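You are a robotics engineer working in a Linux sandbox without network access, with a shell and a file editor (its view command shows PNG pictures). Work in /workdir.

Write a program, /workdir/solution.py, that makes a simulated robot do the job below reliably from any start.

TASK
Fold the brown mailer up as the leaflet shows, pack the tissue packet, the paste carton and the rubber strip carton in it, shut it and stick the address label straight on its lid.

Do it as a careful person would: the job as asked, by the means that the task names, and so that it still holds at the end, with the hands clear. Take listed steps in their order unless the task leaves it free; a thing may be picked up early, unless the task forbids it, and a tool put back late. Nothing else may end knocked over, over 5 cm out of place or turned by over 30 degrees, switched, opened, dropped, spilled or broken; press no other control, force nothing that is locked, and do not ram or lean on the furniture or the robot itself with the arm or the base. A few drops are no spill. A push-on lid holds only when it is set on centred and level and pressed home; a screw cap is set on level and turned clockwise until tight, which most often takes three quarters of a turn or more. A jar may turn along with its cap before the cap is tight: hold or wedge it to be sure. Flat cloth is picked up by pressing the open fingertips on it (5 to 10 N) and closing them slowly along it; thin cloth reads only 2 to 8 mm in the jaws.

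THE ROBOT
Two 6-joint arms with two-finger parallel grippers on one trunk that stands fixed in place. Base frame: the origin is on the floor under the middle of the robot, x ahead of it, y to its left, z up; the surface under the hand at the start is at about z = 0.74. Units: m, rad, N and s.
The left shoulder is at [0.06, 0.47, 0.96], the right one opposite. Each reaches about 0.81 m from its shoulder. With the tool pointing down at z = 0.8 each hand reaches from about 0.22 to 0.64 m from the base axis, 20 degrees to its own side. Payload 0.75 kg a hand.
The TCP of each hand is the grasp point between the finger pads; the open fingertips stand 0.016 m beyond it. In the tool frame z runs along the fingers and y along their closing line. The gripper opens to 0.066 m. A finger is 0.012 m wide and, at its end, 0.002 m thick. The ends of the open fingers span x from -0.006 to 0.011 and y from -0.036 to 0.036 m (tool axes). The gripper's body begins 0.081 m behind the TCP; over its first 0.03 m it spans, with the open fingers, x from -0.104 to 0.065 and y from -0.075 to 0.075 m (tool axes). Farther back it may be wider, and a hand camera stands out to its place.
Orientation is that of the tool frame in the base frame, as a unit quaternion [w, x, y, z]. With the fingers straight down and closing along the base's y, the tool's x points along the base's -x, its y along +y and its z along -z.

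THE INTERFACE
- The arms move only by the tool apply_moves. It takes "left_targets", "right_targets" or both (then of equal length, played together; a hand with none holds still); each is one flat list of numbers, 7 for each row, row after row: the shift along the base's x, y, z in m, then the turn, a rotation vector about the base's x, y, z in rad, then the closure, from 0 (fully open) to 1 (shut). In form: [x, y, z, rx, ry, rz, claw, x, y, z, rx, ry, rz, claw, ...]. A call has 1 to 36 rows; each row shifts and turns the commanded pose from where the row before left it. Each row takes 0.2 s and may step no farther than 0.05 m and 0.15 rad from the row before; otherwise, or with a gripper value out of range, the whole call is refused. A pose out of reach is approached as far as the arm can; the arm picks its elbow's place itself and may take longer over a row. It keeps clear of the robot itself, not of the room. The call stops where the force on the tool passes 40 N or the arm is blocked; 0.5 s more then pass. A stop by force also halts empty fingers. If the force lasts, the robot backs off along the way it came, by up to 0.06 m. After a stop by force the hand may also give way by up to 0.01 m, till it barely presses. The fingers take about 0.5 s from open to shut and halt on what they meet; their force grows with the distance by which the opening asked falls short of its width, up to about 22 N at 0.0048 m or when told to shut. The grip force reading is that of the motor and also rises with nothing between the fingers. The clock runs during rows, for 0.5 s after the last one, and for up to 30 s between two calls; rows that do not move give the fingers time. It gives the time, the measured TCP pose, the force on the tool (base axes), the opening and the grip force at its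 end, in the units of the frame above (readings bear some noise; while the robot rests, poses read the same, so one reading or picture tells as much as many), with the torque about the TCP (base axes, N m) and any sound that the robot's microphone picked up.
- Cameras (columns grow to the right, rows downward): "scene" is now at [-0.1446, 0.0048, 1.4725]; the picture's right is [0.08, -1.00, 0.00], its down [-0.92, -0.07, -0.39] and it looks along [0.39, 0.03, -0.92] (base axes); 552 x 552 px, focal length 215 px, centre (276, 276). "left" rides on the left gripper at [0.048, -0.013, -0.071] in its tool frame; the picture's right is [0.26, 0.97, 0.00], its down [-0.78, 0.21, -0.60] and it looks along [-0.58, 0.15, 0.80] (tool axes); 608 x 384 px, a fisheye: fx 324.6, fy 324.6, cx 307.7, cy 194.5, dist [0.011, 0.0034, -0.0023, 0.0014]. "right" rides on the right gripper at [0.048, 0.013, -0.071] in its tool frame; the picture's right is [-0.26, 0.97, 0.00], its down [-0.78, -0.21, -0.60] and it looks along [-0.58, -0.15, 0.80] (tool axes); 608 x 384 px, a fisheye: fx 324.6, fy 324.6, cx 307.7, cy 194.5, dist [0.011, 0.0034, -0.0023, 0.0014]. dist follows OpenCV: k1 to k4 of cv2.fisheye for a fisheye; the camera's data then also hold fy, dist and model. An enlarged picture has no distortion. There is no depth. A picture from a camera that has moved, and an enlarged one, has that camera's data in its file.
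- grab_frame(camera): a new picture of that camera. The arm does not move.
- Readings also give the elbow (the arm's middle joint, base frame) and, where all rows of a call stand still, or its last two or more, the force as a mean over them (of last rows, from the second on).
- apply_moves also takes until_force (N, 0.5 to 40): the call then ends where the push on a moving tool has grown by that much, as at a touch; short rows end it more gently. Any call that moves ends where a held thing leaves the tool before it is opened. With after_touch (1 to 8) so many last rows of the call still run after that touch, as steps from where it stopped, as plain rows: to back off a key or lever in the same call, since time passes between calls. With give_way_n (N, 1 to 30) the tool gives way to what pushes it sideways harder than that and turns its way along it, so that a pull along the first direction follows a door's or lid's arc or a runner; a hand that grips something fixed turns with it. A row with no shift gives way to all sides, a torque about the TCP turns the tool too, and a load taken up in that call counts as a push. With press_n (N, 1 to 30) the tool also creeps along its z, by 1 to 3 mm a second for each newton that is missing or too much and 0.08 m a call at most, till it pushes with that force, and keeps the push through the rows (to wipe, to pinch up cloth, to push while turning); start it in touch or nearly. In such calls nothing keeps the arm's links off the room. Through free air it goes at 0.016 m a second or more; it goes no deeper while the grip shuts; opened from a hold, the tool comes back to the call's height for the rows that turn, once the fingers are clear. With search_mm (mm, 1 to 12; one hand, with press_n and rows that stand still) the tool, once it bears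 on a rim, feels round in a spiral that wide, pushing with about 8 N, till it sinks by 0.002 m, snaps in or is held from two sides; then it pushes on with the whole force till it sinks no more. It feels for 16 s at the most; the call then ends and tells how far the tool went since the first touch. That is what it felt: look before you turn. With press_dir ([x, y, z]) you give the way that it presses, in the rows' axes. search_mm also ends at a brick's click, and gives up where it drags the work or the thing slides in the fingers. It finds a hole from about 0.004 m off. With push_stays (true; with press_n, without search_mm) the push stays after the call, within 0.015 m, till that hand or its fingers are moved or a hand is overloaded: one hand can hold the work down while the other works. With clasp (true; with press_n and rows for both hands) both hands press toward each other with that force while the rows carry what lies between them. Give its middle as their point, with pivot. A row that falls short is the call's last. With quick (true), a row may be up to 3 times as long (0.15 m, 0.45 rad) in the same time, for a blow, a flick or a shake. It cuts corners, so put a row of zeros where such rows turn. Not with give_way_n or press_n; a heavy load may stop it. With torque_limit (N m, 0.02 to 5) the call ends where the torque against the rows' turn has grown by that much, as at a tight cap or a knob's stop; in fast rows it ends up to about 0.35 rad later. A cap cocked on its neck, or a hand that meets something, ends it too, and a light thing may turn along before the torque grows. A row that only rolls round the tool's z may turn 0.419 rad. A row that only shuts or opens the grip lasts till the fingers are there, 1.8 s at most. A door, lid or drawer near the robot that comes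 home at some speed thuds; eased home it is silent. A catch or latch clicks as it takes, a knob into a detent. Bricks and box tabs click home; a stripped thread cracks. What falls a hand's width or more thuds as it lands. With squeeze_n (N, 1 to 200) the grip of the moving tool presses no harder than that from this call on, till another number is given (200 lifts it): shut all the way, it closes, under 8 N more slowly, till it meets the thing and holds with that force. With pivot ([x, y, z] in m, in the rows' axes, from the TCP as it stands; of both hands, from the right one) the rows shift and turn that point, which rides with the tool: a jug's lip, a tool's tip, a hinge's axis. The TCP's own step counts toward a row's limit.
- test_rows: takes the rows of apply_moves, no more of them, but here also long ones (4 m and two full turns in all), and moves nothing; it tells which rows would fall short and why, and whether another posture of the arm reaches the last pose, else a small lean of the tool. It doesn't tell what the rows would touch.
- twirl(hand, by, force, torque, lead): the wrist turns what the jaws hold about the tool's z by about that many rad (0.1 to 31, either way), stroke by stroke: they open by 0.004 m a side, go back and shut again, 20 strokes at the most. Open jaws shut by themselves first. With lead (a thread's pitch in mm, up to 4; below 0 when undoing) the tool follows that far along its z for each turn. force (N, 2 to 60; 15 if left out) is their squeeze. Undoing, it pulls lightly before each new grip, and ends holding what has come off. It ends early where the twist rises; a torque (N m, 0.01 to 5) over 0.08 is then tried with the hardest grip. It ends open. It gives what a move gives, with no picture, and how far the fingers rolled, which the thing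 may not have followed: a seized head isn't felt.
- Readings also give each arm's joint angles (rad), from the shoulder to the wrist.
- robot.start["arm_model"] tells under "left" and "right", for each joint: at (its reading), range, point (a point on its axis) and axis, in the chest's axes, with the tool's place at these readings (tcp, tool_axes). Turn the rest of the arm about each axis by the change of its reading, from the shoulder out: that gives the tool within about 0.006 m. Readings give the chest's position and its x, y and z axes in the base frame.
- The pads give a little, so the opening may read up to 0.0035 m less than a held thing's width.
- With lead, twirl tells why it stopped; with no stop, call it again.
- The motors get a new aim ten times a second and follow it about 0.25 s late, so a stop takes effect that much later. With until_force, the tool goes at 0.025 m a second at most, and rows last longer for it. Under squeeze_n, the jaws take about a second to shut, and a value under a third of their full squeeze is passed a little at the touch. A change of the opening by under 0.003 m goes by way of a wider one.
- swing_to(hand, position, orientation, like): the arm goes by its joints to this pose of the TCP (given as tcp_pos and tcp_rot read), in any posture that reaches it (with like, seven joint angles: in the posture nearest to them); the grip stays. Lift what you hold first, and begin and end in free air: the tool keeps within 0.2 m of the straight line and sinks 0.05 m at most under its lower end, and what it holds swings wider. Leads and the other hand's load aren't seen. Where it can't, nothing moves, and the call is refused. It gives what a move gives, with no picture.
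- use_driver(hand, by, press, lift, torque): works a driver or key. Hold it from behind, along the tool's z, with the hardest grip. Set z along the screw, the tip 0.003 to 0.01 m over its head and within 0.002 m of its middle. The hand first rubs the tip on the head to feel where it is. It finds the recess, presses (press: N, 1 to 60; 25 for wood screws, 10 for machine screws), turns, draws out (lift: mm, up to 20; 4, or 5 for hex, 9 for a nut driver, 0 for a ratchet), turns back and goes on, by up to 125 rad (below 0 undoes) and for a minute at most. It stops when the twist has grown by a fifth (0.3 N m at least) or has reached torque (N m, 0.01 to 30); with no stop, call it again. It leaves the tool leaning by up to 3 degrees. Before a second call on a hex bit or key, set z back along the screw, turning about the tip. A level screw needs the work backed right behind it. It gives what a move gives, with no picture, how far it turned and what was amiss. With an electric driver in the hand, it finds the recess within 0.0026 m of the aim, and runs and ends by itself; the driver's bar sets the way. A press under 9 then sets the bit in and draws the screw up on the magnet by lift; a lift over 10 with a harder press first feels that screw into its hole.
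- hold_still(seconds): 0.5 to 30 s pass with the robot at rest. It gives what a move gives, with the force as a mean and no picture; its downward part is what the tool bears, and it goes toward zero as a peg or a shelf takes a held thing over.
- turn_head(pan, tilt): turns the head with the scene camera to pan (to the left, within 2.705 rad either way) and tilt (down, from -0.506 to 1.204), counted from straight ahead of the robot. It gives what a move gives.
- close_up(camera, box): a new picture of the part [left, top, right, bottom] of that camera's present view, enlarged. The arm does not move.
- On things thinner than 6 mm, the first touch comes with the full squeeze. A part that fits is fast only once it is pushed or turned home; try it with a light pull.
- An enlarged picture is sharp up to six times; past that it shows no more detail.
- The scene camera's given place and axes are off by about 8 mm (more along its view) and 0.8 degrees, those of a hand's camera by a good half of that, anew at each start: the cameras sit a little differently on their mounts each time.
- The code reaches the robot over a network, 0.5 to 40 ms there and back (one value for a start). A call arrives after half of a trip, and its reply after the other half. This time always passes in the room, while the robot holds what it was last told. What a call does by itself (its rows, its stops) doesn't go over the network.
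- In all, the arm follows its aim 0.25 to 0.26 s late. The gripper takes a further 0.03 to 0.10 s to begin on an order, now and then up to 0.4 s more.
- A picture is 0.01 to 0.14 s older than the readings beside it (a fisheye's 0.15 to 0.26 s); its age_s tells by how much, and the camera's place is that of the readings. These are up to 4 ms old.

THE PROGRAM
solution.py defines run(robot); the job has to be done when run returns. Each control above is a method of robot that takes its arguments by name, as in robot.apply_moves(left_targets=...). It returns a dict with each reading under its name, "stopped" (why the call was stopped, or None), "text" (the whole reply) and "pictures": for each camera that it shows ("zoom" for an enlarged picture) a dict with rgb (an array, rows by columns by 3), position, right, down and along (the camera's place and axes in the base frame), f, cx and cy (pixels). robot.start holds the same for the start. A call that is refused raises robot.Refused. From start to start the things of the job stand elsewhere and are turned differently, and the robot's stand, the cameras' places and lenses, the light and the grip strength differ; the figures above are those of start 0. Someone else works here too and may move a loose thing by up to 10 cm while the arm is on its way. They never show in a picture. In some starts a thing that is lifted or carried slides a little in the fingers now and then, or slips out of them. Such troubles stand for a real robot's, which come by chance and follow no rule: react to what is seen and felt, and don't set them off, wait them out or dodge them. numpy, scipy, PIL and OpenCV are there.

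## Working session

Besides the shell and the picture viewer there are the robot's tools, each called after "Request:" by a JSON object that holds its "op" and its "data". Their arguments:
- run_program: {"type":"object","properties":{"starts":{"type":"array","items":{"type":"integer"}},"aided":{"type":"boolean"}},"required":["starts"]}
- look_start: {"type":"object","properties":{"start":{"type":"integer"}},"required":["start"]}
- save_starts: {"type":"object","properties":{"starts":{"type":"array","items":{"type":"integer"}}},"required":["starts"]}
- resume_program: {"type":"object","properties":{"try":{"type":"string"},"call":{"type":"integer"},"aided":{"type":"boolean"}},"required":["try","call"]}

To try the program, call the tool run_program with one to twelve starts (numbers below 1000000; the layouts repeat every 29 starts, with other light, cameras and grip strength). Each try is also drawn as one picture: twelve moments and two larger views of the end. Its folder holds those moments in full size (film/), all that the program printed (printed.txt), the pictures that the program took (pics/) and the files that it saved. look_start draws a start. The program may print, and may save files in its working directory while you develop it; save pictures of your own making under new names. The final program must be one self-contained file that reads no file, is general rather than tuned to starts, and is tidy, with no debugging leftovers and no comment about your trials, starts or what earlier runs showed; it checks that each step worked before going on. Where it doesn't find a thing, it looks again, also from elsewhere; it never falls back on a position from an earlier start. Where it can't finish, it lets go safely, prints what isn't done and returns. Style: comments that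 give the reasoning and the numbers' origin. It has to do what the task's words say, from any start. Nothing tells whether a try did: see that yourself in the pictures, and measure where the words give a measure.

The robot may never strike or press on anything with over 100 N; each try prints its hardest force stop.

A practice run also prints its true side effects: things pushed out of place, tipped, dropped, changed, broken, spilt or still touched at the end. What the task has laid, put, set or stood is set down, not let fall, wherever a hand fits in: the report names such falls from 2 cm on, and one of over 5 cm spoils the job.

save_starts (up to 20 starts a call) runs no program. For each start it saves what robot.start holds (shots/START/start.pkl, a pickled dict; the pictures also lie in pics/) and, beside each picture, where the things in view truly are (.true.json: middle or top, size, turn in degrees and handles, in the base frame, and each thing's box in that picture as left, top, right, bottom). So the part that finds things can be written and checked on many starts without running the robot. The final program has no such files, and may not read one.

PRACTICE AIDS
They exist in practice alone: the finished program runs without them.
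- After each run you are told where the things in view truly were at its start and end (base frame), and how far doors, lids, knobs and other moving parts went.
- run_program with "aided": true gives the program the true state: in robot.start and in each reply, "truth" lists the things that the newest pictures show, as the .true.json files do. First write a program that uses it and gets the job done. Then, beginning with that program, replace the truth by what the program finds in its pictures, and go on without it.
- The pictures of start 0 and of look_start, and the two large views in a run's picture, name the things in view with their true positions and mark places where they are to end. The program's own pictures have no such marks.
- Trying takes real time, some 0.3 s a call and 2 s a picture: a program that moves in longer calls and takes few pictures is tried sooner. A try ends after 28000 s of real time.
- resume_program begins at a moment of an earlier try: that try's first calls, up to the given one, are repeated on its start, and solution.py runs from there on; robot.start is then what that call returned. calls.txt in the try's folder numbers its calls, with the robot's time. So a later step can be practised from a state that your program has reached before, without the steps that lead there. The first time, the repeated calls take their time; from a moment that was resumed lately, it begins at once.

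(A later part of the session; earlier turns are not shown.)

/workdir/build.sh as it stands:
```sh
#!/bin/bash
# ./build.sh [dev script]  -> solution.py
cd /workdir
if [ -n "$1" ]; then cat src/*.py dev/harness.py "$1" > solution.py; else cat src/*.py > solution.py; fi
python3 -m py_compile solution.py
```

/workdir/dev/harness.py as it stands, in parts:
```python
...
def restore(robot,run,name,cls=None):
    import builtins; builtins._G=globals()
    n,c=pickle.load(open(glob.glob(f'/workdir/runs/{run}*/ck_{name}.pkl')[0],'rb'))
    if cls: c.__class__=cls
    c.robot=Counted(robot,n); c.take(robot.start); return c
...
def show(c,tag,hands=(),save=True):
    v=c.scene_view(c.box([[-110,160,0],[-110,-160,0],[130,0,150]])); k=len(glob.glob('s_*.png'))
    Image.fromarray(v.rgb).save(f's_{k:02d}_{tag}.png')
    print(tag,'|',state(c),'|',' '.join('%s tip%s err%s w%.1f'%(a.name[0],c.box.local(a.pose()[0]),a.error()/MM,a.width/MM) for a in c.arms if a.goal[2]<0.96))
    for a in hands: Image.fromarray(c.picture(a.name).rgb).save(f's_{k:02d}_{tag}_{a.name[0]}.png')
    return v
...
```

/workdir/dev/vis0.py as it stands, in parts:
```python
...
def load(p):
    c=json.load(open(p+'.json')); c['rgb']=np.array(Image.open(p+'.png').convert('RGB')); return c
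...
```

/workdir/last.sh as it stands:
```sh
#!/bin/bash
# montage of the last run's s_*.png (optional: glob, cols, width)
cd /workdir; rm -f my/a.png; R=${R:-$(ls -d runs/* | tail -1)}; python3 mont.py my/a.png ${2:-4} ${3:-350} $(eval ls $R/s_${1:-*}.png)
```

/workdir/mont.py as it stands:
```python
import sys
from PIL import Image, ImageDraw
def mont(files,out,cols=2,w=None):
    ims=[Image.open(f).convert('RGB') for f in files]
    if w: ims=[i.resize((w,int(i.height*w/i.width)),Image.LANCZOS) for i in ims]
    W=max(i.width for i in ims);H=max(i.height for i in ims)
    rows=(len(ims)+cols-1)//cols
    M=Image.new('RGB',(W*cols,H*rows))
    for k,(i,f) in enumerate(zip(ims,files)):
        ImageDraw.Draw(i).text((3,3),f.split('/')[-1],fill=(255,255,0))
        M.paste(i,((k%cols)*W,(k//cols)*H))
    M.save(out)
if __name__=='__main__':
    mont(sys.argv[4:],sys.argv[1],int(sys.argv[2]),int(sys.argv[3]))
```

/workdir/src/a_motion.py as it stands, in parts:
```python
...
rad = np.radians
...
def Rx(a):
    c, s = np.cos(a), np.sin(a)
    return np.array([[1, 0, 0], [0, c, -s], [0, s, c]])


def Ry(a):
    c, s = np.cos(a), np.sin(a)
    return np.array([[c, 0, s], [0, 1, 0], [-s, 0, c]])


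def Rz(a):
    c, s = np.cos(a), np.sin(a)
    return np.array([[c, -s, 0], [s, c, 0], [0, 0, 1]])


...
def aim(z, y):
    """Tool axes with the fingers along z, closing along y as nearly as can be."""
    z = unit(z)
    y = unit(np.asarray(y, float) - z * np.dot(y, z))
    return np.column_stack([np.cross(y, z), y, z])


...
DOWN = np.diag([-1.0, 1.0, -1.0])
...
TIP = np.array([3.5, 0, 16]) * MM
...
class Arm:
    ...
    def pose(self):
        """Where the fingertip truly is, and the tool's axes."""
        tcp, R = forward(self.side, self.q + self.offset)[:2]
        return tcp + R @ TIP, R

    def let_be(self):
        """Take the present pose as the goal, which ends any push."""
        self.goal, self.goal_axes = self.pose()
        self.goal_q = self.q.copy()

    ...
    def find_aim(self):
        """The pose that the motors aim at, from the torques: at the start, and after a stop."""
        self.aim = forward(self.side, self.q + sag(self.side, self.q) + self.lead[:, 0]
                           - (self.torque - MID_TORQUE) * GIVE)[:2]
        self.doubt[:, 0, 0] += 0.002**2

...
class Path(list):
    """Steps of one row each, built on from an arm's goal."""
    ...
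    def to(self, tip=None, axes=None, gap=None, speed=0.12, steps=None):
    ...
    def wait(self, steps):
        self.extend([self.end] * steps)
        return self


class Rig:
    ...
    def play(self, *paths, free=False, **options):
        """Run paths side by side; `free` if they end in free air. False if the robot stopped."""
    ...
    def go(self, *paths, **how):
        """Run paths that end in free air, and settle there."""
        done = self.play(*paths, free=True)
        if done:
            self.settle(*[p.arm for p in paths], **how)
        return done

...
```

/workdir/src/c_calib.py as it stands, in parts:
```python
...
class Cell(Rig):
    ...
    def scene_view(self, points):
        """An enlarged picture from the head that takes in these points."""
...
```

```bash
cd /workdir && cat src/b_vision.py src/c_calib.py
```

```text
# ---------------------------------------------------------------- pictures

class View:
    """A picture with its camera's place and axes (columns: right, down, along)."""

    def __init__(self, data):
        self.rgb = np.asarray(data["rgb"])
        self.place = np.array(data["position"], float)
        self.axes = Rotation.from_matrix(np.array([data["right"], data["down"], data["along"]]).T).as_matrix()
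        self.f = np.array([data["f"], data.get("fy", data["f"])])
        self.centre = np.array([data["cx"], data["cy"]]) - 0.5
        self.dist = data.get("dist")
        self.size = np.array(self.rgb.shape[1::-1])
        self.smooth = cv2.GaussianBlur(self.rgb.astype(np.float32), (0, 0), 0.7)

    def project(self, points, nudge=None):
        """Pixels of points; `nudge` shifts and turns the camera first."""
        place, axes = self.place, self.axes
        if nudge is not None:
            place, axes = place + nudge[:3], turn(nudge[3:6]) @ axes
        P = (points - place) @ axes
        if self.dist is None:
            scale = 1 / np.maximum(P[..., 2], 1e-3)
        else:
            r = np.maximum(np.hypot(P[..., 0], P[..., 1]), 1e-9)
            angle = np.arctan2(r, P[..., 2])
            scale = angle * np.polyval([*self.dist[::-1], 1], angle**2) / r
        return P[..., :2] * scale[..., None] * self.f + self.centre

    def shift(self, nudge):
        self.place, self.axes = self.place + nudge[:3], turn(nudge[3:6]) @ self.axes

    def holds(self, pixels):
        return np.all((pixels > 1) & (pixels < self.size - 2), axis=-1)

    def colours(self, pixels):
        at = [pixels[..., 1], pixels[..., 0]]
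        return np.stack([map_coordinates(self.smooth[..., c], at, order=1, mode="nearest") for c in range(3)], -1)

    def find_edges(self, points, along, inner, reach, strength):
        """Seek each model edge point up to `reach` pixels across its edge.

        `inner` holds points on the thing's side of the edge. strength(far in, in, out, far out)
        rates a place by the colours beside it. Gives: found, pixel, outward normal.
        """
        at = self.project(points)
        tangent = self.project(points + along * 1e-4) - at
        normal = tangent[:, ::-1] * [1, -1] / np.maximum(np.linalg.norm(tangent, axis=1), 1e-9)[:, None]
        normal *= np.sign(np.sum((at - self.project(inner)) * normal, axis=1))[:, None]
        s = np.arange(-reach - 2.5, reach + 2.6, 0.5)
        line = at[:, None] + normal[:, None] * s[:, None]
        c = self.colours(line)
        score = strength(c[:, :-10], c[:, 4:-6], c[:, 6:-4], c[:, 10:]) * self.holds(line[:, 5:-5])
        k = np.clip(score.argmax(1), 1, score.shape[1] - 2)
        a, b, d = (score[np.arange(len(k)), k + j] for j in (-1, 0, 1))
        peak = s[5:-5][k] + 0.5 * np.clip(0.5 * (a - d) / np.minimum(a - 2 * b + d, -1e-6), -1, 1)
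        return b > 6, at + normal * peak[:, None], normal


def redness(c):
    """About 0.12 on card and on the wooden table, -0.15 on the green mat, under any of the lights."""
    return (c[..., 0] - c[..., 1]) / (c[..., 0] + c[..., 1] + 30)


def card_on_mat(far_in, inside, outside, far_out):
    return (inside[..., 0] - outside[..., 0]) * (redness(far_in) > 0.04) * (redness(far_out) < -0.04)


def dark_on_light(far_in, inside, outside, far_out):
    return (outside.max(-1) - inside.max(-1)) * (far_in.max(-1) < 0.6 * far_out.max(-1)) * (far_out.max(-1) > 90)


def robust_fit(residuals, spread, scale, start=None, pull=None):
    """Gauss-Newton with outliers damped beyond `scale` and a prior of this spread about `pull`.

    Gives the unknowns, the residuals, and the information matrix of the data alone.
    """
    spread = np.asarray(spread, float)
    x = np.zeros(len(spread)) if start is None else np.array(start, float)
    pull = np.zeros(len(spread)) if pull is None else pull
    for _ in range(4):
        r = residuals(x)
        J = np.column_stack([(residuals(x + d) - r) / 1e-6 for d in np.eye(len(x)) * 1e-6])
        JW = J.T / (1 + (r / scale) ** 2)
        x = x - np.linalg.solve(JW @ J + np.diag(spread**-2), JW @ r + (x - pull) / spread**2)
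    return x, residuals(x), JW @ J


def fit_camera(view, points, along, inner, strength, reaches, spread):
    """Move the view's camera until the model's edges lie on the picture's.

    Gives the number of edge points that agree within a pixel, and the information matrix.
    """
    moved = np.zeros(6)
    for reach in reaches:
        found, at, normal = view.find_edges(points, along, inner, reach, strength)
        if found.sum() < 12:
            return 0, None
        across = lambda x: np.sum((view.project(points[found], x) - at[found]) * normal[found], axis=1)
        x, r, information = robust_fit(across, spread, max(0.7, reach / 4), pull=-moved)
        view.shift(x)
        moved += x
    return int(np.sum(abs(r) < 1)), information


# ---------------------------------------------------------------- the flat blank

MAT_Z = 0.749
CARD = 2.6     # mm
# Left half of the blank's outline in mm from the floor panel's middle, measured in rectified
# pictures, in pieces that run with the card on their right. The last two are the slot's sides.
OUTLINE = [
    [(-102.9, 90), (-102, 108), (-87.3, 133.1), (-54.2, 133.1)],
    [(-48.8, 128), (-48.8, 151)],
    [(-44.8, 153), (-41.8, 213.7), (-10, 213.7)],
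    [(10, 213.7), (41.8, 213.7), (44.8, 153)],
    [(48.8, 151), (48.8, 128)],
    [(54.2, 133.1), (87.3, 133.1), (102, 108), (102.9, 90)],
    [(110, 92), (115.5, 103), (122, 110.9), (131, 119.3), (147.2, 130.7), (173.2, 130.7), (190.3, 82)],
    [(197, 77.4), (226, 77.4)],
    [(-11, 84.3), (11, 84.3)],
    [(11, 88.9), (-11, 88.9)]]


class Frame:
    """A frame that lies on the mat; its own coordinates are in mm, z up from the mat."""

    def __init__(self, x, y, yaw=0.0):
        self.origin, self.yaw, self.axes = np.array([x, y, MAT_Z]), yaw, Rz(yaw)

    def __call__(self, *xyz):
        local = np.asarray(xyz[0] if len(xyz) == 1 else xyz, float)
        return self.origin + local @ self.axes.T * MM

    def local(self, points):
        return (points - self.origin) @ self.axes / MM


def outline_edges(frame):
    """Points every 3 mm on the flat blank's upper edge, their tangents, and points just inside."""
    rows = []
    for piece in OUTLINE:
        for a, b in zip(np.array(piece), np.array(piece[1:])):
            length, t = np.linalg.norm(b - a), unit(b - a)
            for s in np.linspace(2.5, length - 2.5, max(1, int((length - 4) / 3))):
                p = a + t * s
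                rows.append([[*p, CARD], [*(p + t), CARD], [p[0] + t[1], p[1] - t[0], CARD]])
    rows = frame(np.concatenate([rows, np.array(rows) * [1, -1, 1]]))
    return rows[:, 0], (rows[:, 1] - rows[:, 0]) / MM, rows[:, 2]


def outline_match(view, frame, margin, nudges):
    """For each nudge of the camera, how much card lies inside the outline and mat outside it."""
    points, _, inner = (v[::3] for v in outline_edges(frame))
    red = redness(view.smooth)
    kind = (red > 0.04) * 1.0 - (red < -0.04)
    scores = []
    for nudge in nudges:
        total = 0
        for sign in (1, -1):
            at = view.project(points + (inner - points) * margin * sign, nudge)
            at = at[view.holds(at)].round().astype(int)
            total += sign * kind[at[:, 1], at[:, 0]].sum()
        scores.append(total)
    return np.array(scores)


def finger_edges(gap):
    """Points on the outlines of both fingers as their camera sees them, in tool axes.

    The tip's corners and the edges' slopes were triangulated from pictures at several openings.
    """
    rows = []
    for s in (1, -1):
        y = gap / 2
        for start, way, lengths in (((8.4 * MM, y, 16 * MM), (-1, 0, 0), np.linspace(1.5, 8.3, 8)),
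                                    ((-1.4 * MM, y, 16 * MM), (-0.356, 0.098, -1), np.linspace(2, 35, 16)),
                                    ((8.4 * MM, y + 2 * MM, 16 * MM), (0.203, 0.429, -1), np.linspace(2, 30, 16))):
            for length in lengths * MM:
                rows.append(np.array([start + np.array(way) * length, unit(way), (2 * MM, y + 4 * MM, -5 * MM)]) * [1, s, 1])
    return tuple(np.array(rows).transpose(1, 0, 2))


# ---------------------------------------------------------------- calibration

def nominal_mount(side):
    """The hand camera's given place and axes in the tool frame."""
    axes = [[0.2562 * side, 0.9666, 0], [-0.776, 0.2054 * side, -0.5964], [-0.5765, 0.1531 * side, 0.8027]]
    return np.array([48.2, -12.75 * side, -71.4]) * MM, Rotation.from_matrix(np.array(axes).T).as_matrix()


def camera_pose(arm, q):
    tcp, R = forward(arm.side, q)[:2]
    return tcp + R @ arm.mount[0], R @ arm.mount[1]


class Cell(Rig):
    """The robot with its cameras and joints calibrated against the blank."""

    def __init__(self, robot):
        super().__init__(robot)
        self.head = None       # the scene camera's calibrated place and axes
        self.head_view = None
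        self.blank = None      # where the blank lay at first
        self.box = None        # where the mailer's floor is now

    def hand_view(self, arm, box=None):
        view = self.picture(arm.name)
        view.place, view.axes = camera_pose(arm, arm.q + arm.offset)
        return view

    def scene_view(self, points):
        """An enlarged picture from the head that takes in these points."""
        at = self.head_view.project(np.asarray(points))
        half = np.clip(np.ptp(at, axis=0).max() / 2 + 2, 46, 275)     # 46: sixfold, the sharpest
        middle = np.clip((at.min(0) + at.max(0)) / 2, half, self.head_view.size - half)
        view = self.picture("scene", [*(middle - half), *(middle + half)])
        if self.head is not None:
            view.place, view.axes = self.head
        return view

    def aside(self, *arms):
        """Hands up and out to their own sides, where they hide nothing from the head."""
        paths = []
        for arm in arms or self.arms:
            path = Path(arm)
            path.by(EZ * max(0.0, 0.9 - arm.goal[2]))
            paths.append(path.to([0.27, 0.43 * arm.side, 0.97], Rx(rad(-15 * arm.side)) @ DOWN, speed=0.16))
        self.play(*paths, free=True)

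    def find_blank(self):
        """The blank's place as the uncalibrated head camera has it."""
        self.take(self.robot.turn_head(pan=0.0, tilt=0.95))
        self.head_view = self.picture("scene")
        frame = Frame(0.33, 0)
        for reach_x, reach_y, step, margin in ((0.2, 0.25, 0.008, 8), (0.012, 0.012, 0.002, 3)):
            view = self.scene_view([frame(-110 - reach_x / MM, 220 + reach_y / MM, 0),
                                    frame(255 + reach_x / MM, -220 - reach_y / MM, 0),
                                    frame(-110 - reach_x / MM, -220 - reach_y / MM, 0)])
            shifts = np.array([[x, y, 0, 0, 0, 0] for x in np.arange(-reach_x, reach_x, step)
                               for y in np.arange(-reach_y, reach_y, step)])
            best = shifts[outline_match(view, frame, margin, shifts).argmax()]
            frame = Frame(*(frame.origin - best[:3])[:2])
        place, axes = view.place, view.axes
        agree, _ = fit_camera(view, *outline_edges(frame), card_on_mat, (16, 10, 6, 3, 2),
                              [0.03, 0.03, 0.008, 0.015, 0.015, 0.2])
        if agree < 90:
            raise Failed("the flat mailer wasn't found")
        # Carry the fitted blank back into the frame of the camera's given pose.
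        back = axes @ view.axes.T
        origin = place + back @ (frame.origin - view.place)
        self.blank = Frame(origin[0], origin[1], np.arctan2(back[1, 0], back[0, 0]))

    def calibrate_mount(self, arm):
        """Find the hand camera's place on the hand from the outline of its open fingers."""
        view = self.picture(arm.name)
        view.place, view.axes = nominal_mount(arm.side)
        agree, _ = fit_camera(view, *finger_edges(arm.width), dark_on_light, (45, 35, 25, 15, 8, 4, 3),
                              [0.015] * 3 + [0.012] * 3)
        if agree >= 55:
            arm.mount = view.place, view.axes
        return agree >= 55

    def sight_blank(self, arm, first):
        """Joint readings, the hand camera's pose as the blank's outline gives it, and its certainty."""
        view = self.hand_view(arm)
        if first:
            # The wrist's roll may be read 6 degrees off: search before fitting.
            tcp, R = forward(arm.side, arm.q + arm.offset)[:2]
            nudges = np.array([[*(tcp + turn(R[:, 2] * a) @ (view.place - tcp) - view.place + [x, y, 0]), *(R[:, 2] * a)]
                               for a in np.arange(-0.16, 0.17, 0.04) for x in np.arange(-0.035, 0.036, 0.007)
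                               for y in np.arange(-0.035, 0.036, 0.007)])
            view.shift(nudges[outline_match(view, self.blank, 6, nudges).argmax()])
        agree, information = fit_camera(view, *outline_edges(self.blank), card_on_mat, (24, 16, 10, 6, 3, 3),
                                        [0.03] * 3 + [0.1] * 3)
        return (arm.q.copy(), view.place, view.axes, information) if agree >= 70 else None

    def solve_offsets(self, sights):
        """Joint offsets of both arms and the blank's true place that best explain the sights."""
        blank, terms = self.blank, []
        for k, arm in enumerate(self.arms):
            for q, place, axes, information in sights[arm.name]:
                # The picture's own doubt (0.4 px), and some 1.5 to 3 mrad of play in each joint.
                _, _, ax, at = forward(arm.side, q)
                J = np.r_[np.cross(ax, place - at).T, ax.T] * [0.001, 0.001, 0.001, 0.003, 0.003, 0.003]
                doubt = 0.16 * np.linalg.inv(information + np.eye(6)) + J @ J.T
                terms.append((k, arm, q, place, axes, np.linalg.cholesky(np.linalg.inv(doubt)).T))

        def misfit(x):
            out = []
            for k, arm, q, place, axes, weight in terms:
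                p, R = camera_pose(arm, q + x[6 * k:6 * k + 6])
                seen = blank.origin + [x[12], x[13], 0] + Rz(x[14]) @ (place - blank.origin)
                out.append(weight @ np.r_[seen - p, rotvec(Rz(x[14]) @ axes @ R.T)])
            return np.concatenate(out)

        x, r, _ = robust_fit(misfit, [0.01, 0.02, 0.02, 0.04, 0.04, 0.08] * 2 + [0.015, 0.015, 0.02], 3)
        return x, r

    def calibrate(self):
        """Look at the blank from working postures, and learn the arms' and cameras' errors from it."""
        self.aside()
        self.find_blank()
        sights = {arm.name: [] for arm in self.arms}
        # Tip (x, y, z in mm, y to the hand's own side), lean outward, lean forward, roll (degrees).
        postures = [(10, 130, 130, 25, 0, 0), (30, 115, 80, 30, 10, 30), (20, 110, 70, 45, 0, -30),
                    (10, 120, 60, 30, -20, 70), (40, 110, 60, 35, 15, -75), (110, 110, 70, 35, -20, 0),
                    (-10, 125, 60, 15, 10, 10), (80, 120, 80, 50, -10, 45)]
        for x, y, z, out, ahead, roll in postures:
            paths = []
            for arm in self.arms:
                tip = self.blank(x, y * arm.side, z)
                for more in range(0, 40, 5):
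                    axes = Rx(rad(-(out + more) * arm.side)) @ Ry(rad(ahead)) @ Rz(rad(roll * arm.side)) @ DOWN
                    q = arm.joints(tip, axes)
                    if q is not None and q[2] > 0.55:
                        paths.append(Path(arm).to(tip, axes, OPENING, speed=0.15))
                        break
            self.play(*paths, free=True)
            for arm in self.arms:
                if arm.mount is None and not self.calibrate_mount(arm):
                    continue
                sight = self.sight_blank(arm, first=not sights[arm.name])
                if sight:
                    sights[arm.name].append(sight)
            if any(sights.values()):
                found, misfit = self.solve_offsets(sights)
                for k, arm in enumerate(self.arms):
                    arm.offset = found[6 * k:6 * k + 6]
                    arm.let_be()
        if min(len(s) for s in sights.values()) < 4:
            raise Failed("the hand cameras couldn't be calibrated on the mailer")
        self.sights, self.misfit = sights, misfit
        self.blank = self.box = Frame(*(self.blank.origin[:2] + found[12:14]), self.blank.yaw + found[14])
        self.aside()
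        self.calibrate_head()

    def calibrate_head(self):
        view = self.scene_view(self.blank([[-110, 220, 0], [-110, -220, 0], [255, 0, 0]]))
        shifts = np.array([[x, y, 0, 0, 0, 0] for x in np.arange(-0.04, 0.04, 0.003) for y in np.arange(-0.04, 0.04, 0.003)])
        view.shift(shifts[outline_match(view, self.blank, 4, shifts).argmax()])
        agree, _ = fit_camera(view, *outline_edges(self.blank), card_on_mat, (16, 10, 6, 3, 2), [0.04] * 3 + [0.06] * 3)
        if agree < 90:
            raise Failed("the head camera couldn't be calibrated on the mailer")
        self.head = self.head_view.place, self.head_view.axes = view.place, view.axes
```

```bash
cd /workdir && ls runs runs/008* my start0/pics shots/13 shots/13/pics && python3 -c "
import json
d=json.load(open('shots/13/pics/000_scene.true.json'))
for t in d: print(t)
" | cut -c1-400
```

```text
my:
b.png
f0.png
f1.png
f10.png
f11.png
f12.png
f13.png
f14.png
f2.png
f3.png
f4.png
f5.png
f6.png
f7.png
f8.png
f9.png
fing.pkl
pnp.pkl

runs:
003_start0
004_start2
005_start13
005_start21
006_start13
007_start13
008_start13

runs/008_start13:
calls.txt
ck_cal.pkl
film
film.png
pics
printed.txt
solution.py

shots/13:
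pics
start.pkl

shots/13/pics:
000_left.json
000_left.png
000_left.true.json
000_right.json
000_right.png
000_right.true.json
000_scene.json
000_scene.png
000_scene.true.json

start0/pics:
000_left.json
000_left.png
000_right.json
000_right.png
000_scene.json
000_scene.png
time_s
things
```

View /workdir/start0/pics/000_scene.png

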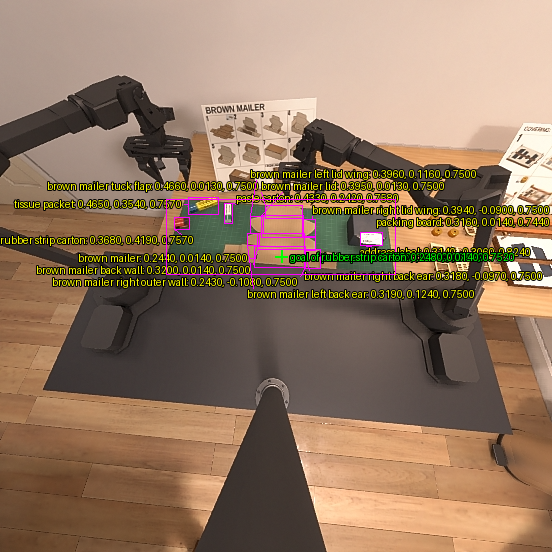

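```bash
cd /workdir && ls pics runs/003_start0 runs/003_start0/pics runs/004_start2 runs/008_start13/film | head -100; python3 -c "
import json
d=json.load(open('shots/13/pics/000_scene.true.json'))
print(type(d))
for t in (d if isinstance(d,list) else d.items()): print(t)
" | cut -c1-600
```

```text
pics:

runs/003_start0:
calls.txt
film
film.png
pics
printed.txt
solution.py

runs/003_start0/pics:
000_left.json
000_left.png
000_right.json
000_right.png
000_scene.json
000_scene.png
002_zoom.json
002_zoom.png
003_zoom.json
003_zoom.png
004_zoom.json
004_zoom.png
005_zoom.json
005_zoom.png
006_zoom.json
006_zoom.png
007_zoom.json
007_zoom.png
008_zoom.json
008_zoom.png
009_zoom.json
009_zoom.png

runs/004_start2:
calls.txt
film
film.png
log.pkl
pics
printed.txt
solution.py

runs/008_start13/film:
00_0s.png
01_11s.png
02_20s.png
03_32s.png
04_47s.png
05_58s.png
06_65s.png
07_81s.png
08_92s.png
09_104s.png
10_112s.png
11_123s.png
<class 'dict'>
('time_s', 0.0)
('things', [{'name': 'brown mailer', 'centre': [0.341, -0.026, 0.75], 'size': [0.186, 0.095, 0.003], 'yaw': -90.0, 'tilt': 0, 'foot_top_z': [0.749, 0.752], 'box': [278, 309, 325, 335]}, {'name': 'tissue packet', 'centre': [0.413, 0.273, 0.757], 'size': [0.12, 0.03, 0.016], 'yaw': 120.0, 'tilt': 0, 'foot_top_z': [0.749, 0.765], 'box': [222, 292, 250, 307]}, {'name': 'brown mailer inside', 'top': [0.345, -0.026, 0.752], 'size': [0.142, 0.068], 'yaw': -90.0}, {'name': 'paste carton', 'centre': [0.302, 0.379, 0.758], 'size': [0.084, 0.026, 0.018], 'yaw': -155.0, 'tilt': 0, 'foot_top_z': [0.749, 0.
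```

View /workdir/runs/008_start13/film.png

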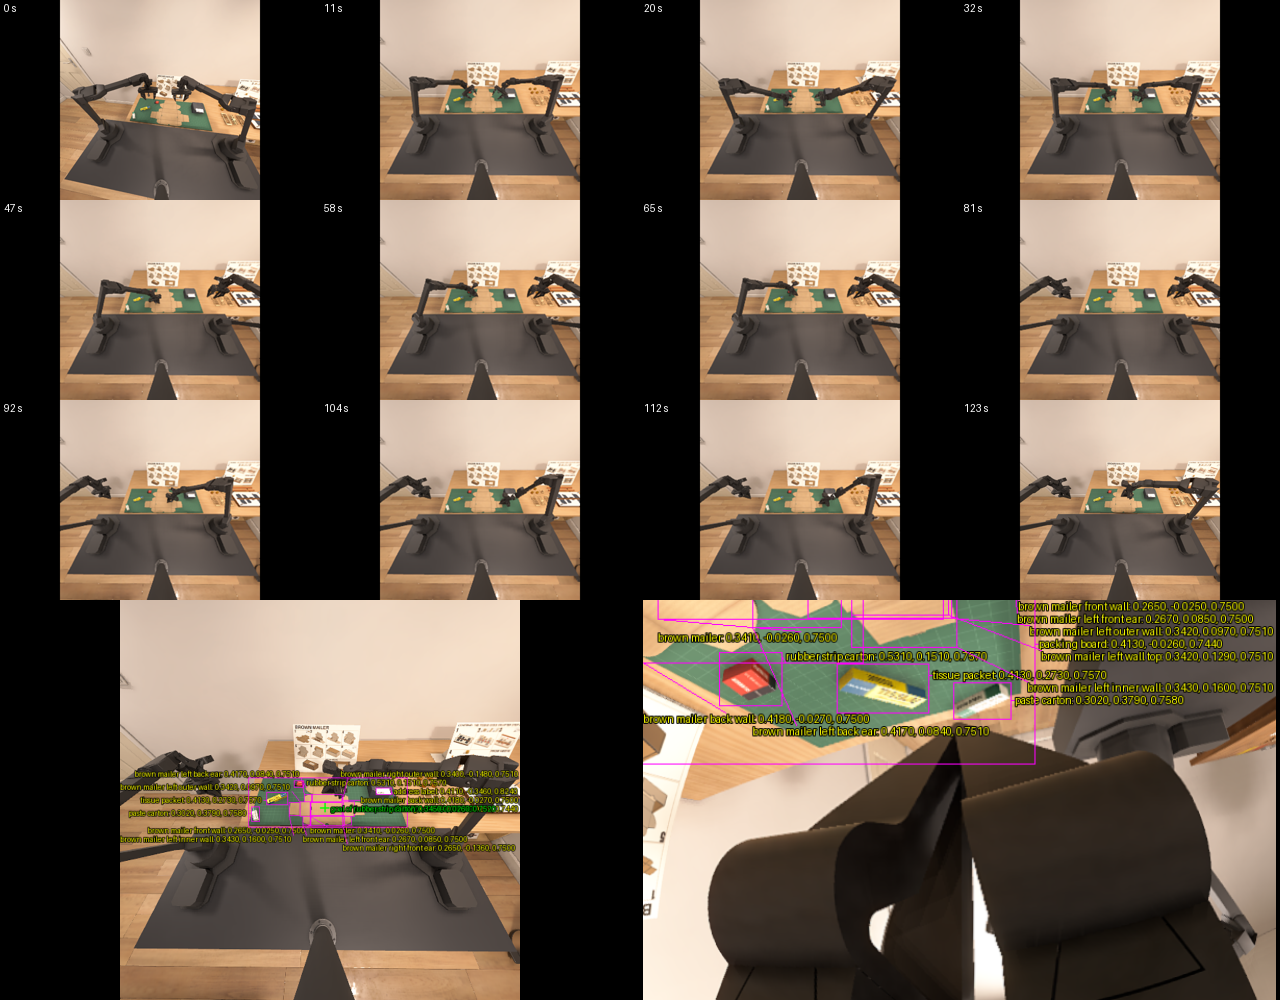

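```bash
cd /workdir && rm -f my/a.png && python3 mont.py my/a.png 4 300 runs/003_start0/pics/00[2-9]_zoom.png && python3 -c "
import json
d=json.load(open('shots/13/pics/000_scene.true.json'))
for t in d['things']: print({k:v for k,v in t.items() if k!='box'})
" | cut -c1-330
```

```text
{'name': 'brown mailer', 'centre': [0.341, -0.026, 0.75], 'size': [0.186, 0.095, 0.003], 'yaw': -90.0, 'tilt': 0, 'foot_top_z': [0.749, 0.752]}
{'name': 'tissue packet', 'centre': [0.413, 0.273, 0.757], 'size': [0.12, 0.03, 0.016], 'yaw': 120.0, 'tilt': 0, 'foot_top_z': [0.749, 0.765]}
{'name': 'brown mailer inside', 'top': [0.345, -0.026, 0.752], 'size': [0.142, 0.068], 'yaw': -90.0}
{'name': 'paste carton', 'centre': [0.302, 0.379, 0.758], 'size': [0.084, 0.026, 0.018], 'yaw': -155.0, 'tilt': 0, 'foot_top_z': [0.749, 0.767]}
{'name': 'rubber strip carton', 'centre': [0.531, 0.151, 0.757], 'size': [0.052, 0.04, 0.016], 'yaw': -98.0, 'tilt': 0, 'foot_top_z': [0.749, 0.765]}
{'name': 'address label', 'centre': [0.411, -0.346, 0.824], 'size': [0.076, 0.045, 0.0], 'yaw': -90.0, 'tilt': 0, 'foot_top_z': [0.824, 0.825]}
{'name': 'brown mailer right outer wall', 'centre': [0.34, -0.148, 0.75], 'moves': 'turns', 'axis': [-1.0, 0.01, 0.0], 'pivot': [0.34, -0.119, 0.75], 'now': 0.0, 'shut_open': [90.0, 0.0]}
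{'name': 'brown mailer right back ear', 'centre': [0.415, -0.137, 0.75], 'handles': [[0.411, -0.152, 0.75]], 'moves': 'turns', 'axis': [-1.0, 0.01, 0.0], 'pivot': [0.417, -0.116, 0.75], 'now': 0.0, 'shut_open': [90.0, 0.0]}
{'name': 'brown mailer right wall top', 'centre': [0.339, -0.181, 0.75], 'moves': 'turns', 'axis': [-1.0, 0.01, 0.0], 'pivot': [0.339, -0.177, 0.75], 'now': -0.0, 'shut_open': [90.0, 0.0]}
{'name': 'brown mailer right front ear', 'centre': [0.265, -0.136, 0.75], 'handles': [[0.268, -0.151, 0.75]], 'moves': 'turns', 'axis': [-1.0, 0.01, 0.0], 'pivot': [0.263, -0.115, 0.75], 'now': -0.0, 'shut_open': [90.0, 0.0]}
{'name': 'brown mailer back wall', 'centre': [0.417, -0.026, 0.75], 'moves': 'turns', 'axis': [-0.01, -1.0, 0.0], 'pivot': [0.388, -0.026, 0.75], 'now': -0.0, 'shut_open': [90.0, 0.0]}
{'name': 'brown mailer front wall', 'centre': [0.264, -0.025, 0.75], 'moves': 'turns', 'axis': [0.01, 1.0, 0.0], 'pivot': [0.293, -0.026, 0.75], 'now': 0.0, 'shut_open': [90.0, 0.0]}
{'name': 'packing board', 'centre': [0.413, -0.026, 0.744], 'size': [0.86, 0.36, 0.009], 'yaw': -90.0, 'tilt': 0, 'foot_top_z': [0.74, 0.749]}
{'name': 'brown mailer right inner wall', 'centre': [0.339, -0.212, 0.75], 'handles': [[0.339, -0.233, 0.75]], 'moves': 'turns', 'axis': [-1.0, 0.01, 0.0], 'pivot': [0.339, -0.184, 0.75], 'now': -0.0, 'shut_open': [90.0, 0.0]}
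{'name': 'brown mailer left inner wall', 'centre': [0.342, 0.16, 0.75], 'handles': [[0.342, 0.181, 0.75]], 'moves': 'turns', 'axis': [1.0, -0.01, 0.0], 'pivot': [0.342, 0.132, 0.75], 'now': -0.0, 'shut_open': [90.0, 0.0]}
{'name': 'brown mailer left wall top', 'centre': [0.342, 0.129, 0.75], 'moves': 'turns', 'axis': [1.0, -0.01, 0.0], 'pivot': [0.342, 0.125, 0.75], 'now': -0.0, 'shut_open': [90.0, 0.0]}
```

View /workdir/my/a.png

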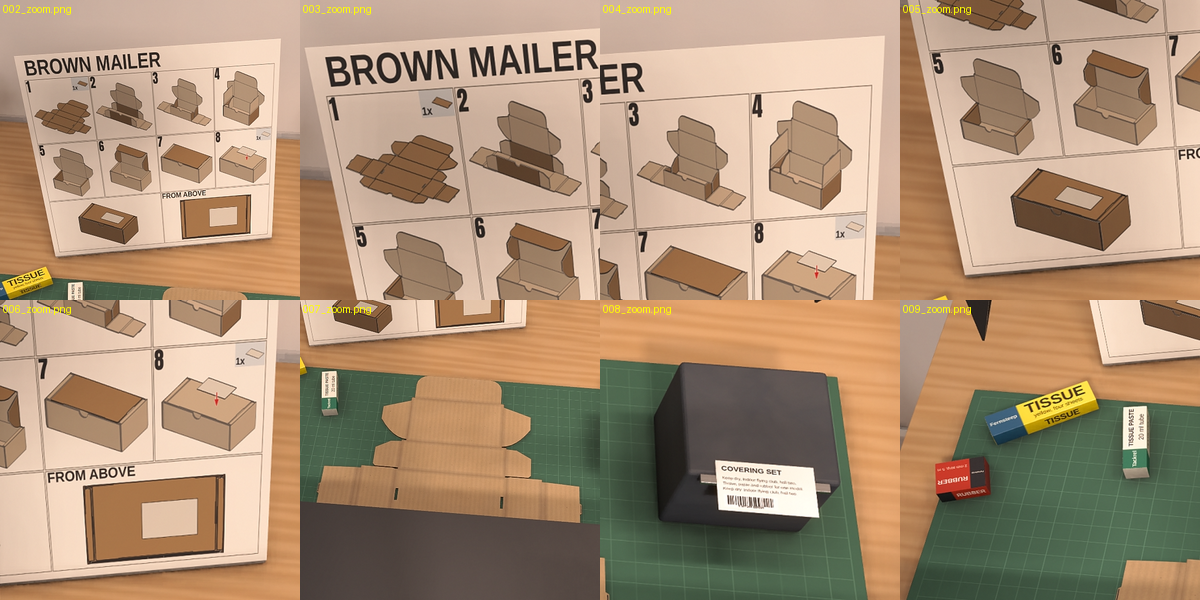

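```bash
cd /workdir && cat > dev/e2.py <<'EOF'
def lean(a,out,ahead=0,roll=0):
    return Rx(rad(-out*a.side))@Ry(rad(ahead))@Rz(rad(roll*a.side))@DOWN
def run(robot):
    c=restore(robot,'008','cal'); L,R=c.left,c.right; B=c.box
    c.go(Path(L).to(B(0,50,40),lean(L,35),0).to(B(0,50,10)),Path(R).to(B(25,-228,40),lean(R,45,0,0),0).to(B(25,-228,8)))
    c.play(Path(L).to(B(0,50,-5),speed=0.02),Path(R).to(B(25,-226,0),speed=0.02))
    show(c,'down',[R])
    c.play(Path(R).to(B(25,-210,0),speed=0.02))
    show(c,'push',[R])
    def arc(r,a): return B(25,-93-r*np.cos(rad(a)),r*np.sin(rad(a)))
    for r,a in((116,5),(114,12),(100,25),(80,45),(55,70),(50,90)):
        c.play(Path(R).to(arc(r,a),speed=0.03)); show(c,f'a{a}')
    c.play(Path(R).to(arc(50,50),speed=0.05).to(B(25,-230,60)));show(c,'rel')
    c.robot.hold_still(seconds=10); show(c,'rel10')
EOF
./build.sh dev/e2.py
```

```text
(no output)
```

Request:
{"op": "resume_program", "data": {"try": "008_start13", "call": 34, "aided": true}}

```text
start 13: the program ran to its end; ended at 81 s after 25 calls; force stops 1, the hardest at 40 N; side effects: parcel is still touched; picture: runs/009_start13/film.png
truly, at the start (base frame, m): brown mailer middle [0.341, -0.026, 0.75], turned -90.0 degrees; tissue packet middle [0.413, 0.273, 0.757], turned 120.0 degrees; brown mailer inside top [0.345, -0.026, 0.752], turned -90.0 degrees; paste carton middle [0.302, 0.379, 0.758], turned -155.0 degrees; rubber strip carton middle [0.531, 0.151, 0.757], turned -98.0 degrees; address label middle [0.411, -0.346, 0.824], turned -90.0 degrees; brown mailer right outer wall middle [0.34, -0.148, 0.75], turned to 0.0 degrees (shut 90.0, open 0.0); brown mailer right back ear middle [0.415, -0.137, 0.75], turned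 to 0.0 degrees (shut 90.0, open 0.0); brown mailer right wall top middle [0.339, -0.181, 0.75], turned to -0.0 degrees (shut 90.0, open 0.0); brown mailer right front ear middle [0.265, -0.136, 0.75], turned to -0.0 degrees (shut 90.0, open 0.0); brown mailer back wall middle [0.417, -0.026, 0.75], turned to -0.0 degrees (shut 90.0, open 0.0); brown mailer front wall middle [0.264, -0.025, 0.75], turned to 0.0 degrees (shut 90.0, open 0.0); packing board middle [0.413, -0.026, 0.744], turned -90.0 degrees; brown mailer right inner wall middle [0.339, -0.212, 0.75], turned to -0.0 degrees (shut 90.0, open 0.0); brown mailer left inner wall middle [0.342, 0.16, 0.75], turned to -0.0 degrees (shut 90.0, open 0.0); brown mailer left wall top middle [0.342, 0.129, 0.75], turned to -0.0 degrees (shut 90.0, open 0.0)
truly, at the end (base frame, m): brown mailer middle [0.341, -0.026, 0.75], turned -90.0 degrees; tissue packet middle [0.413, 0.273, 0.757], turned 120.0 degrees; brown mailer inside top [0.345, -0.026, 0.752], turned -90.0 degrees; paste carton middle [0.302, 0.379, 0.758], turned -155.0 degrees; rubber strip carton middle [0.531, 0.151, 0.757], turned -98.0 degrees; address label middle [0.412, -0.338, 0.821], turned -89.0 degrees; brown mailer left outer wall middle [0.342, 0.097, 0.75], turned to 0.0 degrees (shut 90.0, open 0.0); brown mailer left back ear middle [0.417, 0.084, 0.75], turned to 0.0 degrees (shut 90.0, open 0.0); brown mailer left front ear middle [0.267, 0.085, 0.75], turned to 0.0 degrees (shut 90.0, open 0.0); packing board middle [0.413, -0.026, 0.744], turned -90.0 degrees; brown mailer right inner wall middle [0.339, -0.212, 0.75], turned to 0.0 degrees (shut 90.0, open 0.0); brown mailer left wall top middle [0.342, 0.129, 0.75], turned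 to -0.0 degrees (shut 90.0, open 0.0); brown mailer back wall middle [0.417, -0.026, 0.75], turned to -0.0 degrees (shut 90.0, open 0.0); brown mailer front wall middle [0.265, -0.025, 0.75], turned to 0.0 degrees (shut 90.0, open 0.0); brown mailer right wall top middle [0.34, -0.181, 0.75], turned to 0.0 degrees (shut 90.0, open 0.0); brown mailer left inner wall middle [0.342, 0.16, 0.75], turned to -0.0 degrees (shut 90.0, open 0.0)
truly, parts that move: brown mailer right outer wall turns from 90 (shut) to 0 (open) degrees: 0 at the start, 0 to 0 on the way, 0 at the end; brown mailer right back ear turns from 90 (shut) to 0 (open) degrees: 0 at the start, 0 to 0 on the way, 0 at the end; brown mailer right wall top turns from 90 (shut) to 0 (open) degrees: -0 at the start, -0 to -0 on the way, 0 at the end; brown mailer right front ear turns from 90 (shut) to 0 (open) degrees: -0 at the start, -0 to -0 on the way, -0 at the end; brown mailer back wall turns from 90 (shut) to 0 (open) degrees: -0 at the start, -0 to -0 on the way, -0 at the end; brown mailer front wall turns from 90 (shut) to 0 (open) degrees: 0 at the start, 0 to 0 on the way, 0 at the end; brown mailer right inner wall turns from 90 (shut) to 0 (open) degrees: -0 at the start, -0 to -0 on the way, 0 at the end; brown mailer left inner wall turns from 90 (shut) to 0 (open) degrees: -0 at the start, -0 to -0 on the way, -0 at the end
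   STOP call 38 stopped in row 4 (right hand): the force on the tool passed its limit at 40 N (the readings are from after the
down | box[-3.  5.  1.] yaw0 tilt0 | l tip[-1.1 49.7  1.7] err[0. 0. 0.] w0.1 r tip[  27.6 -226.     7.6] err[0. 0. 0.] w0.0
push | box[-3.  5.  1.] yaw0 tilt0 | l tip[-1.5 50.   1.8] err[ 0.3 -0.3 -0.1] w0.1 r tip[  33.5 -214.6    3.7] err[-8.4  4.8 -3.7] w0.0
a5 | box[-3.  5.  1.] yaw0 tilt0 | l tip[-1.5 50.   1.9] err[ 0.3 -0.3 -0.2] w0.1 r tip[  30.  -210.3   11.7] err[-5.   1.8 -1.6] w0.0
a12 | box[-3.  5.  1.] yaw0 tilt0 | l tip[-1.6 50.1  1.9] err[ 0.4 -0.4 -0.2] w0.1 r tip[  29.7 -206.2   25.9] err[-4.7  1.8 -2.2] w0.0
a25 | box[-3.  5.  1.] yaw0 tilt0 | l tip[-1.6 50.1  1.9] err[ 0.4 -0.4 -0.2] w0.1 r tip[  31.7 -185.6   43.6] err[-6.7  2.  -1.4] w0.0
a45 | box[-3.  5.  1.] yaw0 tilt0 | l tip[-1.6 50.2  2. ] err[ 0.4 -0.5 -0.3] w0.1 r tip[  30.7 -151.3   57.9] err[-5.7  1.8 -1.4] w0.0
a70 | box[-3.  5.  1.] yaw0 tilt0 | l tip[-1.6 50.2  2. ] err[ 0.4 -0.5 -0.3] w0.1 r tip[  32.3 -112.6   53.5] err[-7.3  0.9 -1.8] w0.0
a90 | box[-3.  5.  1.] yaw0 tilt0 | l tip[-1.6 50.2  2. ] err[ 0.4 -0.5 -0.3] w0.1 r tip[ 32.  -94.4  51.2] err[-6.9  1.5 -1.2] w0.0
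rel | box[-3.  5.  1.] yaw0 tilt0 | l tip[-1.6 50.3  2. ] err[ 0.4 -0.6 -0.3] w0.1 r tip[  30.3 -230.8   59.2] err[-5.3  0.9  0.8] w0.0
rel10 | box[-3.  5.  1.] yaw0 tilt0 | l tip[-1.6 50.3  2. ] err[ 0.4 -0.6 -0.3] w0.1 r tip[  30.3 -230.8   59.2] err[-5.3  0.9  0.8] w0.0
```

```bash
cd /workdir && python3 - <<'EOF'
import json,glob
seen={}
for f in sorted(glob.glob('shots/*/pics/*.true.json')):
    for t in json.load(open(f))['things']:
        if t['name'] not in seen: seen[t['name']]=(f,t)
for k,(f,t) in seen.items():
    if 'mailer' not in k or 'handles' in t: print(f[6:9],{k:v for k,v in t.items() if k not in('box','moves','shut_open','now','axis')})
EOF
cat > dev/e3.py <<'EOF'
def run(robot):
    c=restore(robot,'008','cal'); L,R=c.left,c.right
    p=np.array([0.42,-0.02,0.93]); k=0
    base=[aim([0.15,0.55,-0.8],[1,0,0]),aim([0.2,1,-0.1],[1,0,0])]
    for b in base:
        for roll in (-90,-45,0,45,90,135):
            ax=b@Rz(rad(roll))
            try: c.play(Path(R).to(p,ax,0 if k!=99 else 0.066),free=True)
            except Failed as e: print(roll,e); R.find_aim(); R.let_be(); continue
            for gap in (0,0.066):
                c.play(Path(R).to(gap=gap).wait(2))
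                t,A=R.pose(); m=t-A[:,2]*0.1
                v=c.scene_view([m+0.14*np.array(s) for s in((0,1,0),(0,-1,0))])
                pickle.dump((v.rgb,v.place,v.axes,v.f,v.centre,t-A@TIP,A,R.width),open(f'g{k:02d}_{int(gap>0)}.pkl','wb'))
                if gap==0: Image.fromarray(v.rgb).save(f's_{k:02d}.png')
            k+=1
EOF
./build.sh dev/e3.py
```

```text
0/p {'name': 'tissue packet', 'centre': [0.465, 0.354, 0.757], 'size': [0.12, 0.03, 0.016], 'yaw': -59.0, 'tilt': 0, 'foot_top_z': [0.749, 0.765]}
0/p {'name': 'paste carton', 'centre': [0.433, 0.242, 0.758], 'size': [0.084, 0.026, 0.018], 'yaw': 9.0, 'tilt': 0, 'foot_top_z': [0.749, 0.767]}
0/p {'name': 'rubber strip carton', 'centre': [0.368, 0.419, 0.757], 'size': [0.052, 0.04, 0.016], 'yaw': 106.0, 'tilt': 0, 'foot_top_z': [0.749, 0.765]}
0/p {'name': 'address label', 'centre': [0.314, -0.306, 0.824], 'size': [0.076, 0.045, 0.0], 'yaw': -90.0, 'tilt': 0, 'foot_top_z': [0.824, 0.825]}
0/p {'name': 'brown mailer right back ear', 'centre': [0.318, -0.097, 0.75], 'handles': [[0.314, -0.112, 0.75]], 'pivot': [0.32, -0.076, 0.75]}
0/p {'name': 'brown mailer right lid wing', 'centre': [0.394, -0.09, 0.75], 'handles': [[0.403, -0.11, 0.75]], 'pivot': [0.393, -0.069, 0.75]}
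0/p {'name': 'packing board', 'centre': [0.316, 0.014, 0.744], 'size': [0.86, 0.36, 0.009], 'yaw': -90.0, 'tilt': 0, 'foot_top_z': [0.74, 0.749]}
0/p {'name': 'brown mailer tuck flap', 'centre': [0.466, 0.013, 0.75], 'handles': [[0.484, 0.012, 0.75]], 'pivot': [0.441, 0.013, 0.75]}
0/p {'name': 'brown mailer left lid wing', 'centre': [0.396, 0.116, 0.75], 'handles': [[0.405, 0.136, 0.75]], 'pivot': [0.394, 0.095, 0.75]}
0/p {'name': 'brown mailer left back ear', 'centre': [0.319, 0.124, 0.75], 'handles': [[0.316, 0.139, 0.75]], 'pivot': [0.322, 0.103, 0.75]}
1/p {'name': 'brown mailer left inner wall', 'centre': [0.339, 0.108, 0.75], 'handles': [[0.339, 0.129, 0.75]], 'pivot': [0.339, 0.08, 0.75]}
1/p {'name': 'brown mailer left front ear', 'centre': [0.265, 0.032, 0.75], 'handles': [[0.268, 0.047, 0.75]], 'pivot': [0.263, 0.011, 0.75]}
1/p {'name': 'brown mailer right front ear', 'centre': [0.267, -0.189, 0.75], 'handles': [[0.271, -0.204, 0.75]], 'pivot': [0.264, -0.169, 0.75]}
10/ {'name': 'brown mailer right inner wall', 'centre': [0.338, -0.101, 0.75], 'handles': [[0.338, -0.122, 0.75]], 'pivot': [0.339, -0.073, 0.75]}
```

Request:
{"op": "resume_program", "data": {"try": "008_start13", "call": 34}}

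```text
start 13: the program ran to its end; ended at 112 s after 45 calls; force stops 0; side effects: none; picture: runs/010_start13/film.png
truly, at the start (base frame, m): brown mailer middle [0.341, -0.026, 0.75], turned -90.0 degrees; tissue packet middle [0.413, 0.273, 0.757], turned 120.0 degrees; brown mailer inside top [0.345, -0.026, 0.752], turned -90.0 degrees; paste carton middle [0.302, 0.379, 0.758], turned -155.0 degrees; rubber strip carton middle [0.531, 0.151, 0.757], turned -98.0 degrees; address label middle [0.411, -0.346, 0.824], turned -90.0 degrees; brown mailer right outer wall middle [0.34, -0.148, 0.75], turned to 0.0 degrees (shut 90.0, open 0.0); brown mailer right back ear middle [0.415, -0.137, 0.75], turned to 0.0 degrees (shut 90.0, open 0.0); brown mailer right wall top middle [0.339, -0.181, 0.75], turned to -0.0 degrees (shut 90.0, open 0.0); brown mailer right front ear middle [0.265, -0.136, 0.75], turned to -0.0 degrees (shut 90.0, open 0.0); brown mailer back wall middle [0.417, -0.026, 0.75], turned to -0.0 degrees (shut 90.0, open 0.0); brown mailer front wall middle [0.264, -0.025, 0.75], turned to 0.0 degrees (shut 90.0, open 0.0); packing board middle [0.413, -0.026, 0.744], turned -90.0 degrees; brown mailer right inner wall middle [0.339, -0.212, 0.75], turned to -0.0 degrees (shut 90.0, open 0.0); brown mailer left inner wall middle [0.342, 0.16, 0.75], turned to -0.0 degrees (shut 90.0, open 0.0); brown mailer left wall top middle [0.342, 0.129, 0.75], turned to -0.0 degrees (shut 90.0, open 0.0)
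truly, at the end (base frame, m): brown mailer middle [0.341, -0.026, 0.75], turned -90.0 degrees; tissue packet middle [0.413, 0.273, 0.757], turned 120.0 degrees; brown mailer inside top [0.345, -0.026, 0.752], turned -90.0 degrees; paste carton middle [0.302, 0.379, 0.758], turned -155.0 degrees; rubber strip carton middle [0.531, 0.151, 0.757], turned -98.0 degrees; address label middle [0.411, -0.346, 0.824], turned -90.0 degrees; brown mailer back wall middle [0.417, -0.026, 0.75], turned to -0.0 degrees (shut 90.0, open 0.0); packing board middle [0.413, -0.026, 0.744], turned -90.0 degrees; brown mailer lid middle [0.492, -0.027, 0.75], turned to -0.0 degrees (shut 90.0, open 0.0); brown mailer right back ear middle [0.415, -0.137, 0.75], turned to 0.0 degrees (shut 90.0, open 0.0); brown mailer left back ear middle [0.416, 0.084, 0.75], turned to 0.0 degrees (shut 90.0, open 0.0); brown mailer right lid wing middle [0.491, -0.13, 0.75], turned to 0.0 degrees (shut 90.0, open 0.0); brown mailer left lid wing middle [0.493, 0.076, 0.75], turned to 0.0 degrees (shut 90.0, open 0.0); brown mailer right outer wall middle [0.34, -0.148, 0.75], turned to 0.0 degrees (shut 90.0, open 0.0); brown mailer left outer wall middle [0.342, 0.097, 0.75], turned to 0.0 degrees (shut 90.0, open 0.0); brown mailer front wall middle [0.264, -0.025, 0.75], turned to 0.0 degrees (shut 90.0, open 0.0)
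truly, parts that move: brown mailer right outer wall turns from 90 (shut) to 0 (open) degrees: 0 at the start, 0 to 0 on the way, 0 at the end; brown mailer right back ear turns from 90 (shut) to 0 (open) degrees: 0 at the start, 0 to 0 on the way, 0 at the end; brown mailer right wall top turns from 90 (shut) to 0 (open) degrees: -0 at the start, -0 to -0 on the way, -0 at the end; brown mailer right front ear turns from 90 (shut) to 0 (open) degrees: -0 at the start, -0 to -0 on the way, -0 at the end; brown mailer back wall turns from 90 (shut) to 0 (open) degrees: -0 at the start, -0 to -0 on the way, -0 at the end; brown mailer front wall turns from 90 (shut) to 0 (open) degrees: 0 at the start, 0 to 0 on the way, 0 at the end; brown mailer right inner wall turns from 90 (shut) to 0 (open) degrees: -0 at the start, -0 to -0 on the way, -0 at the end; brown mailer left inner wall turns from 90 (shut) to 0 (open) degrees: -0 at the start, -0 to -0 on the way, -0 at the end
45 the right hand can't reach [ 0.4 -0.   0.9]
90 the right hand can't reach [ 0.4 -0.   0.9]
135 the right hand can't reach [ 0.4 -0.   0.9]
```

```bash
cd /workdir && ./last.sh '*' 5 300
```

```text
(no output)
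```

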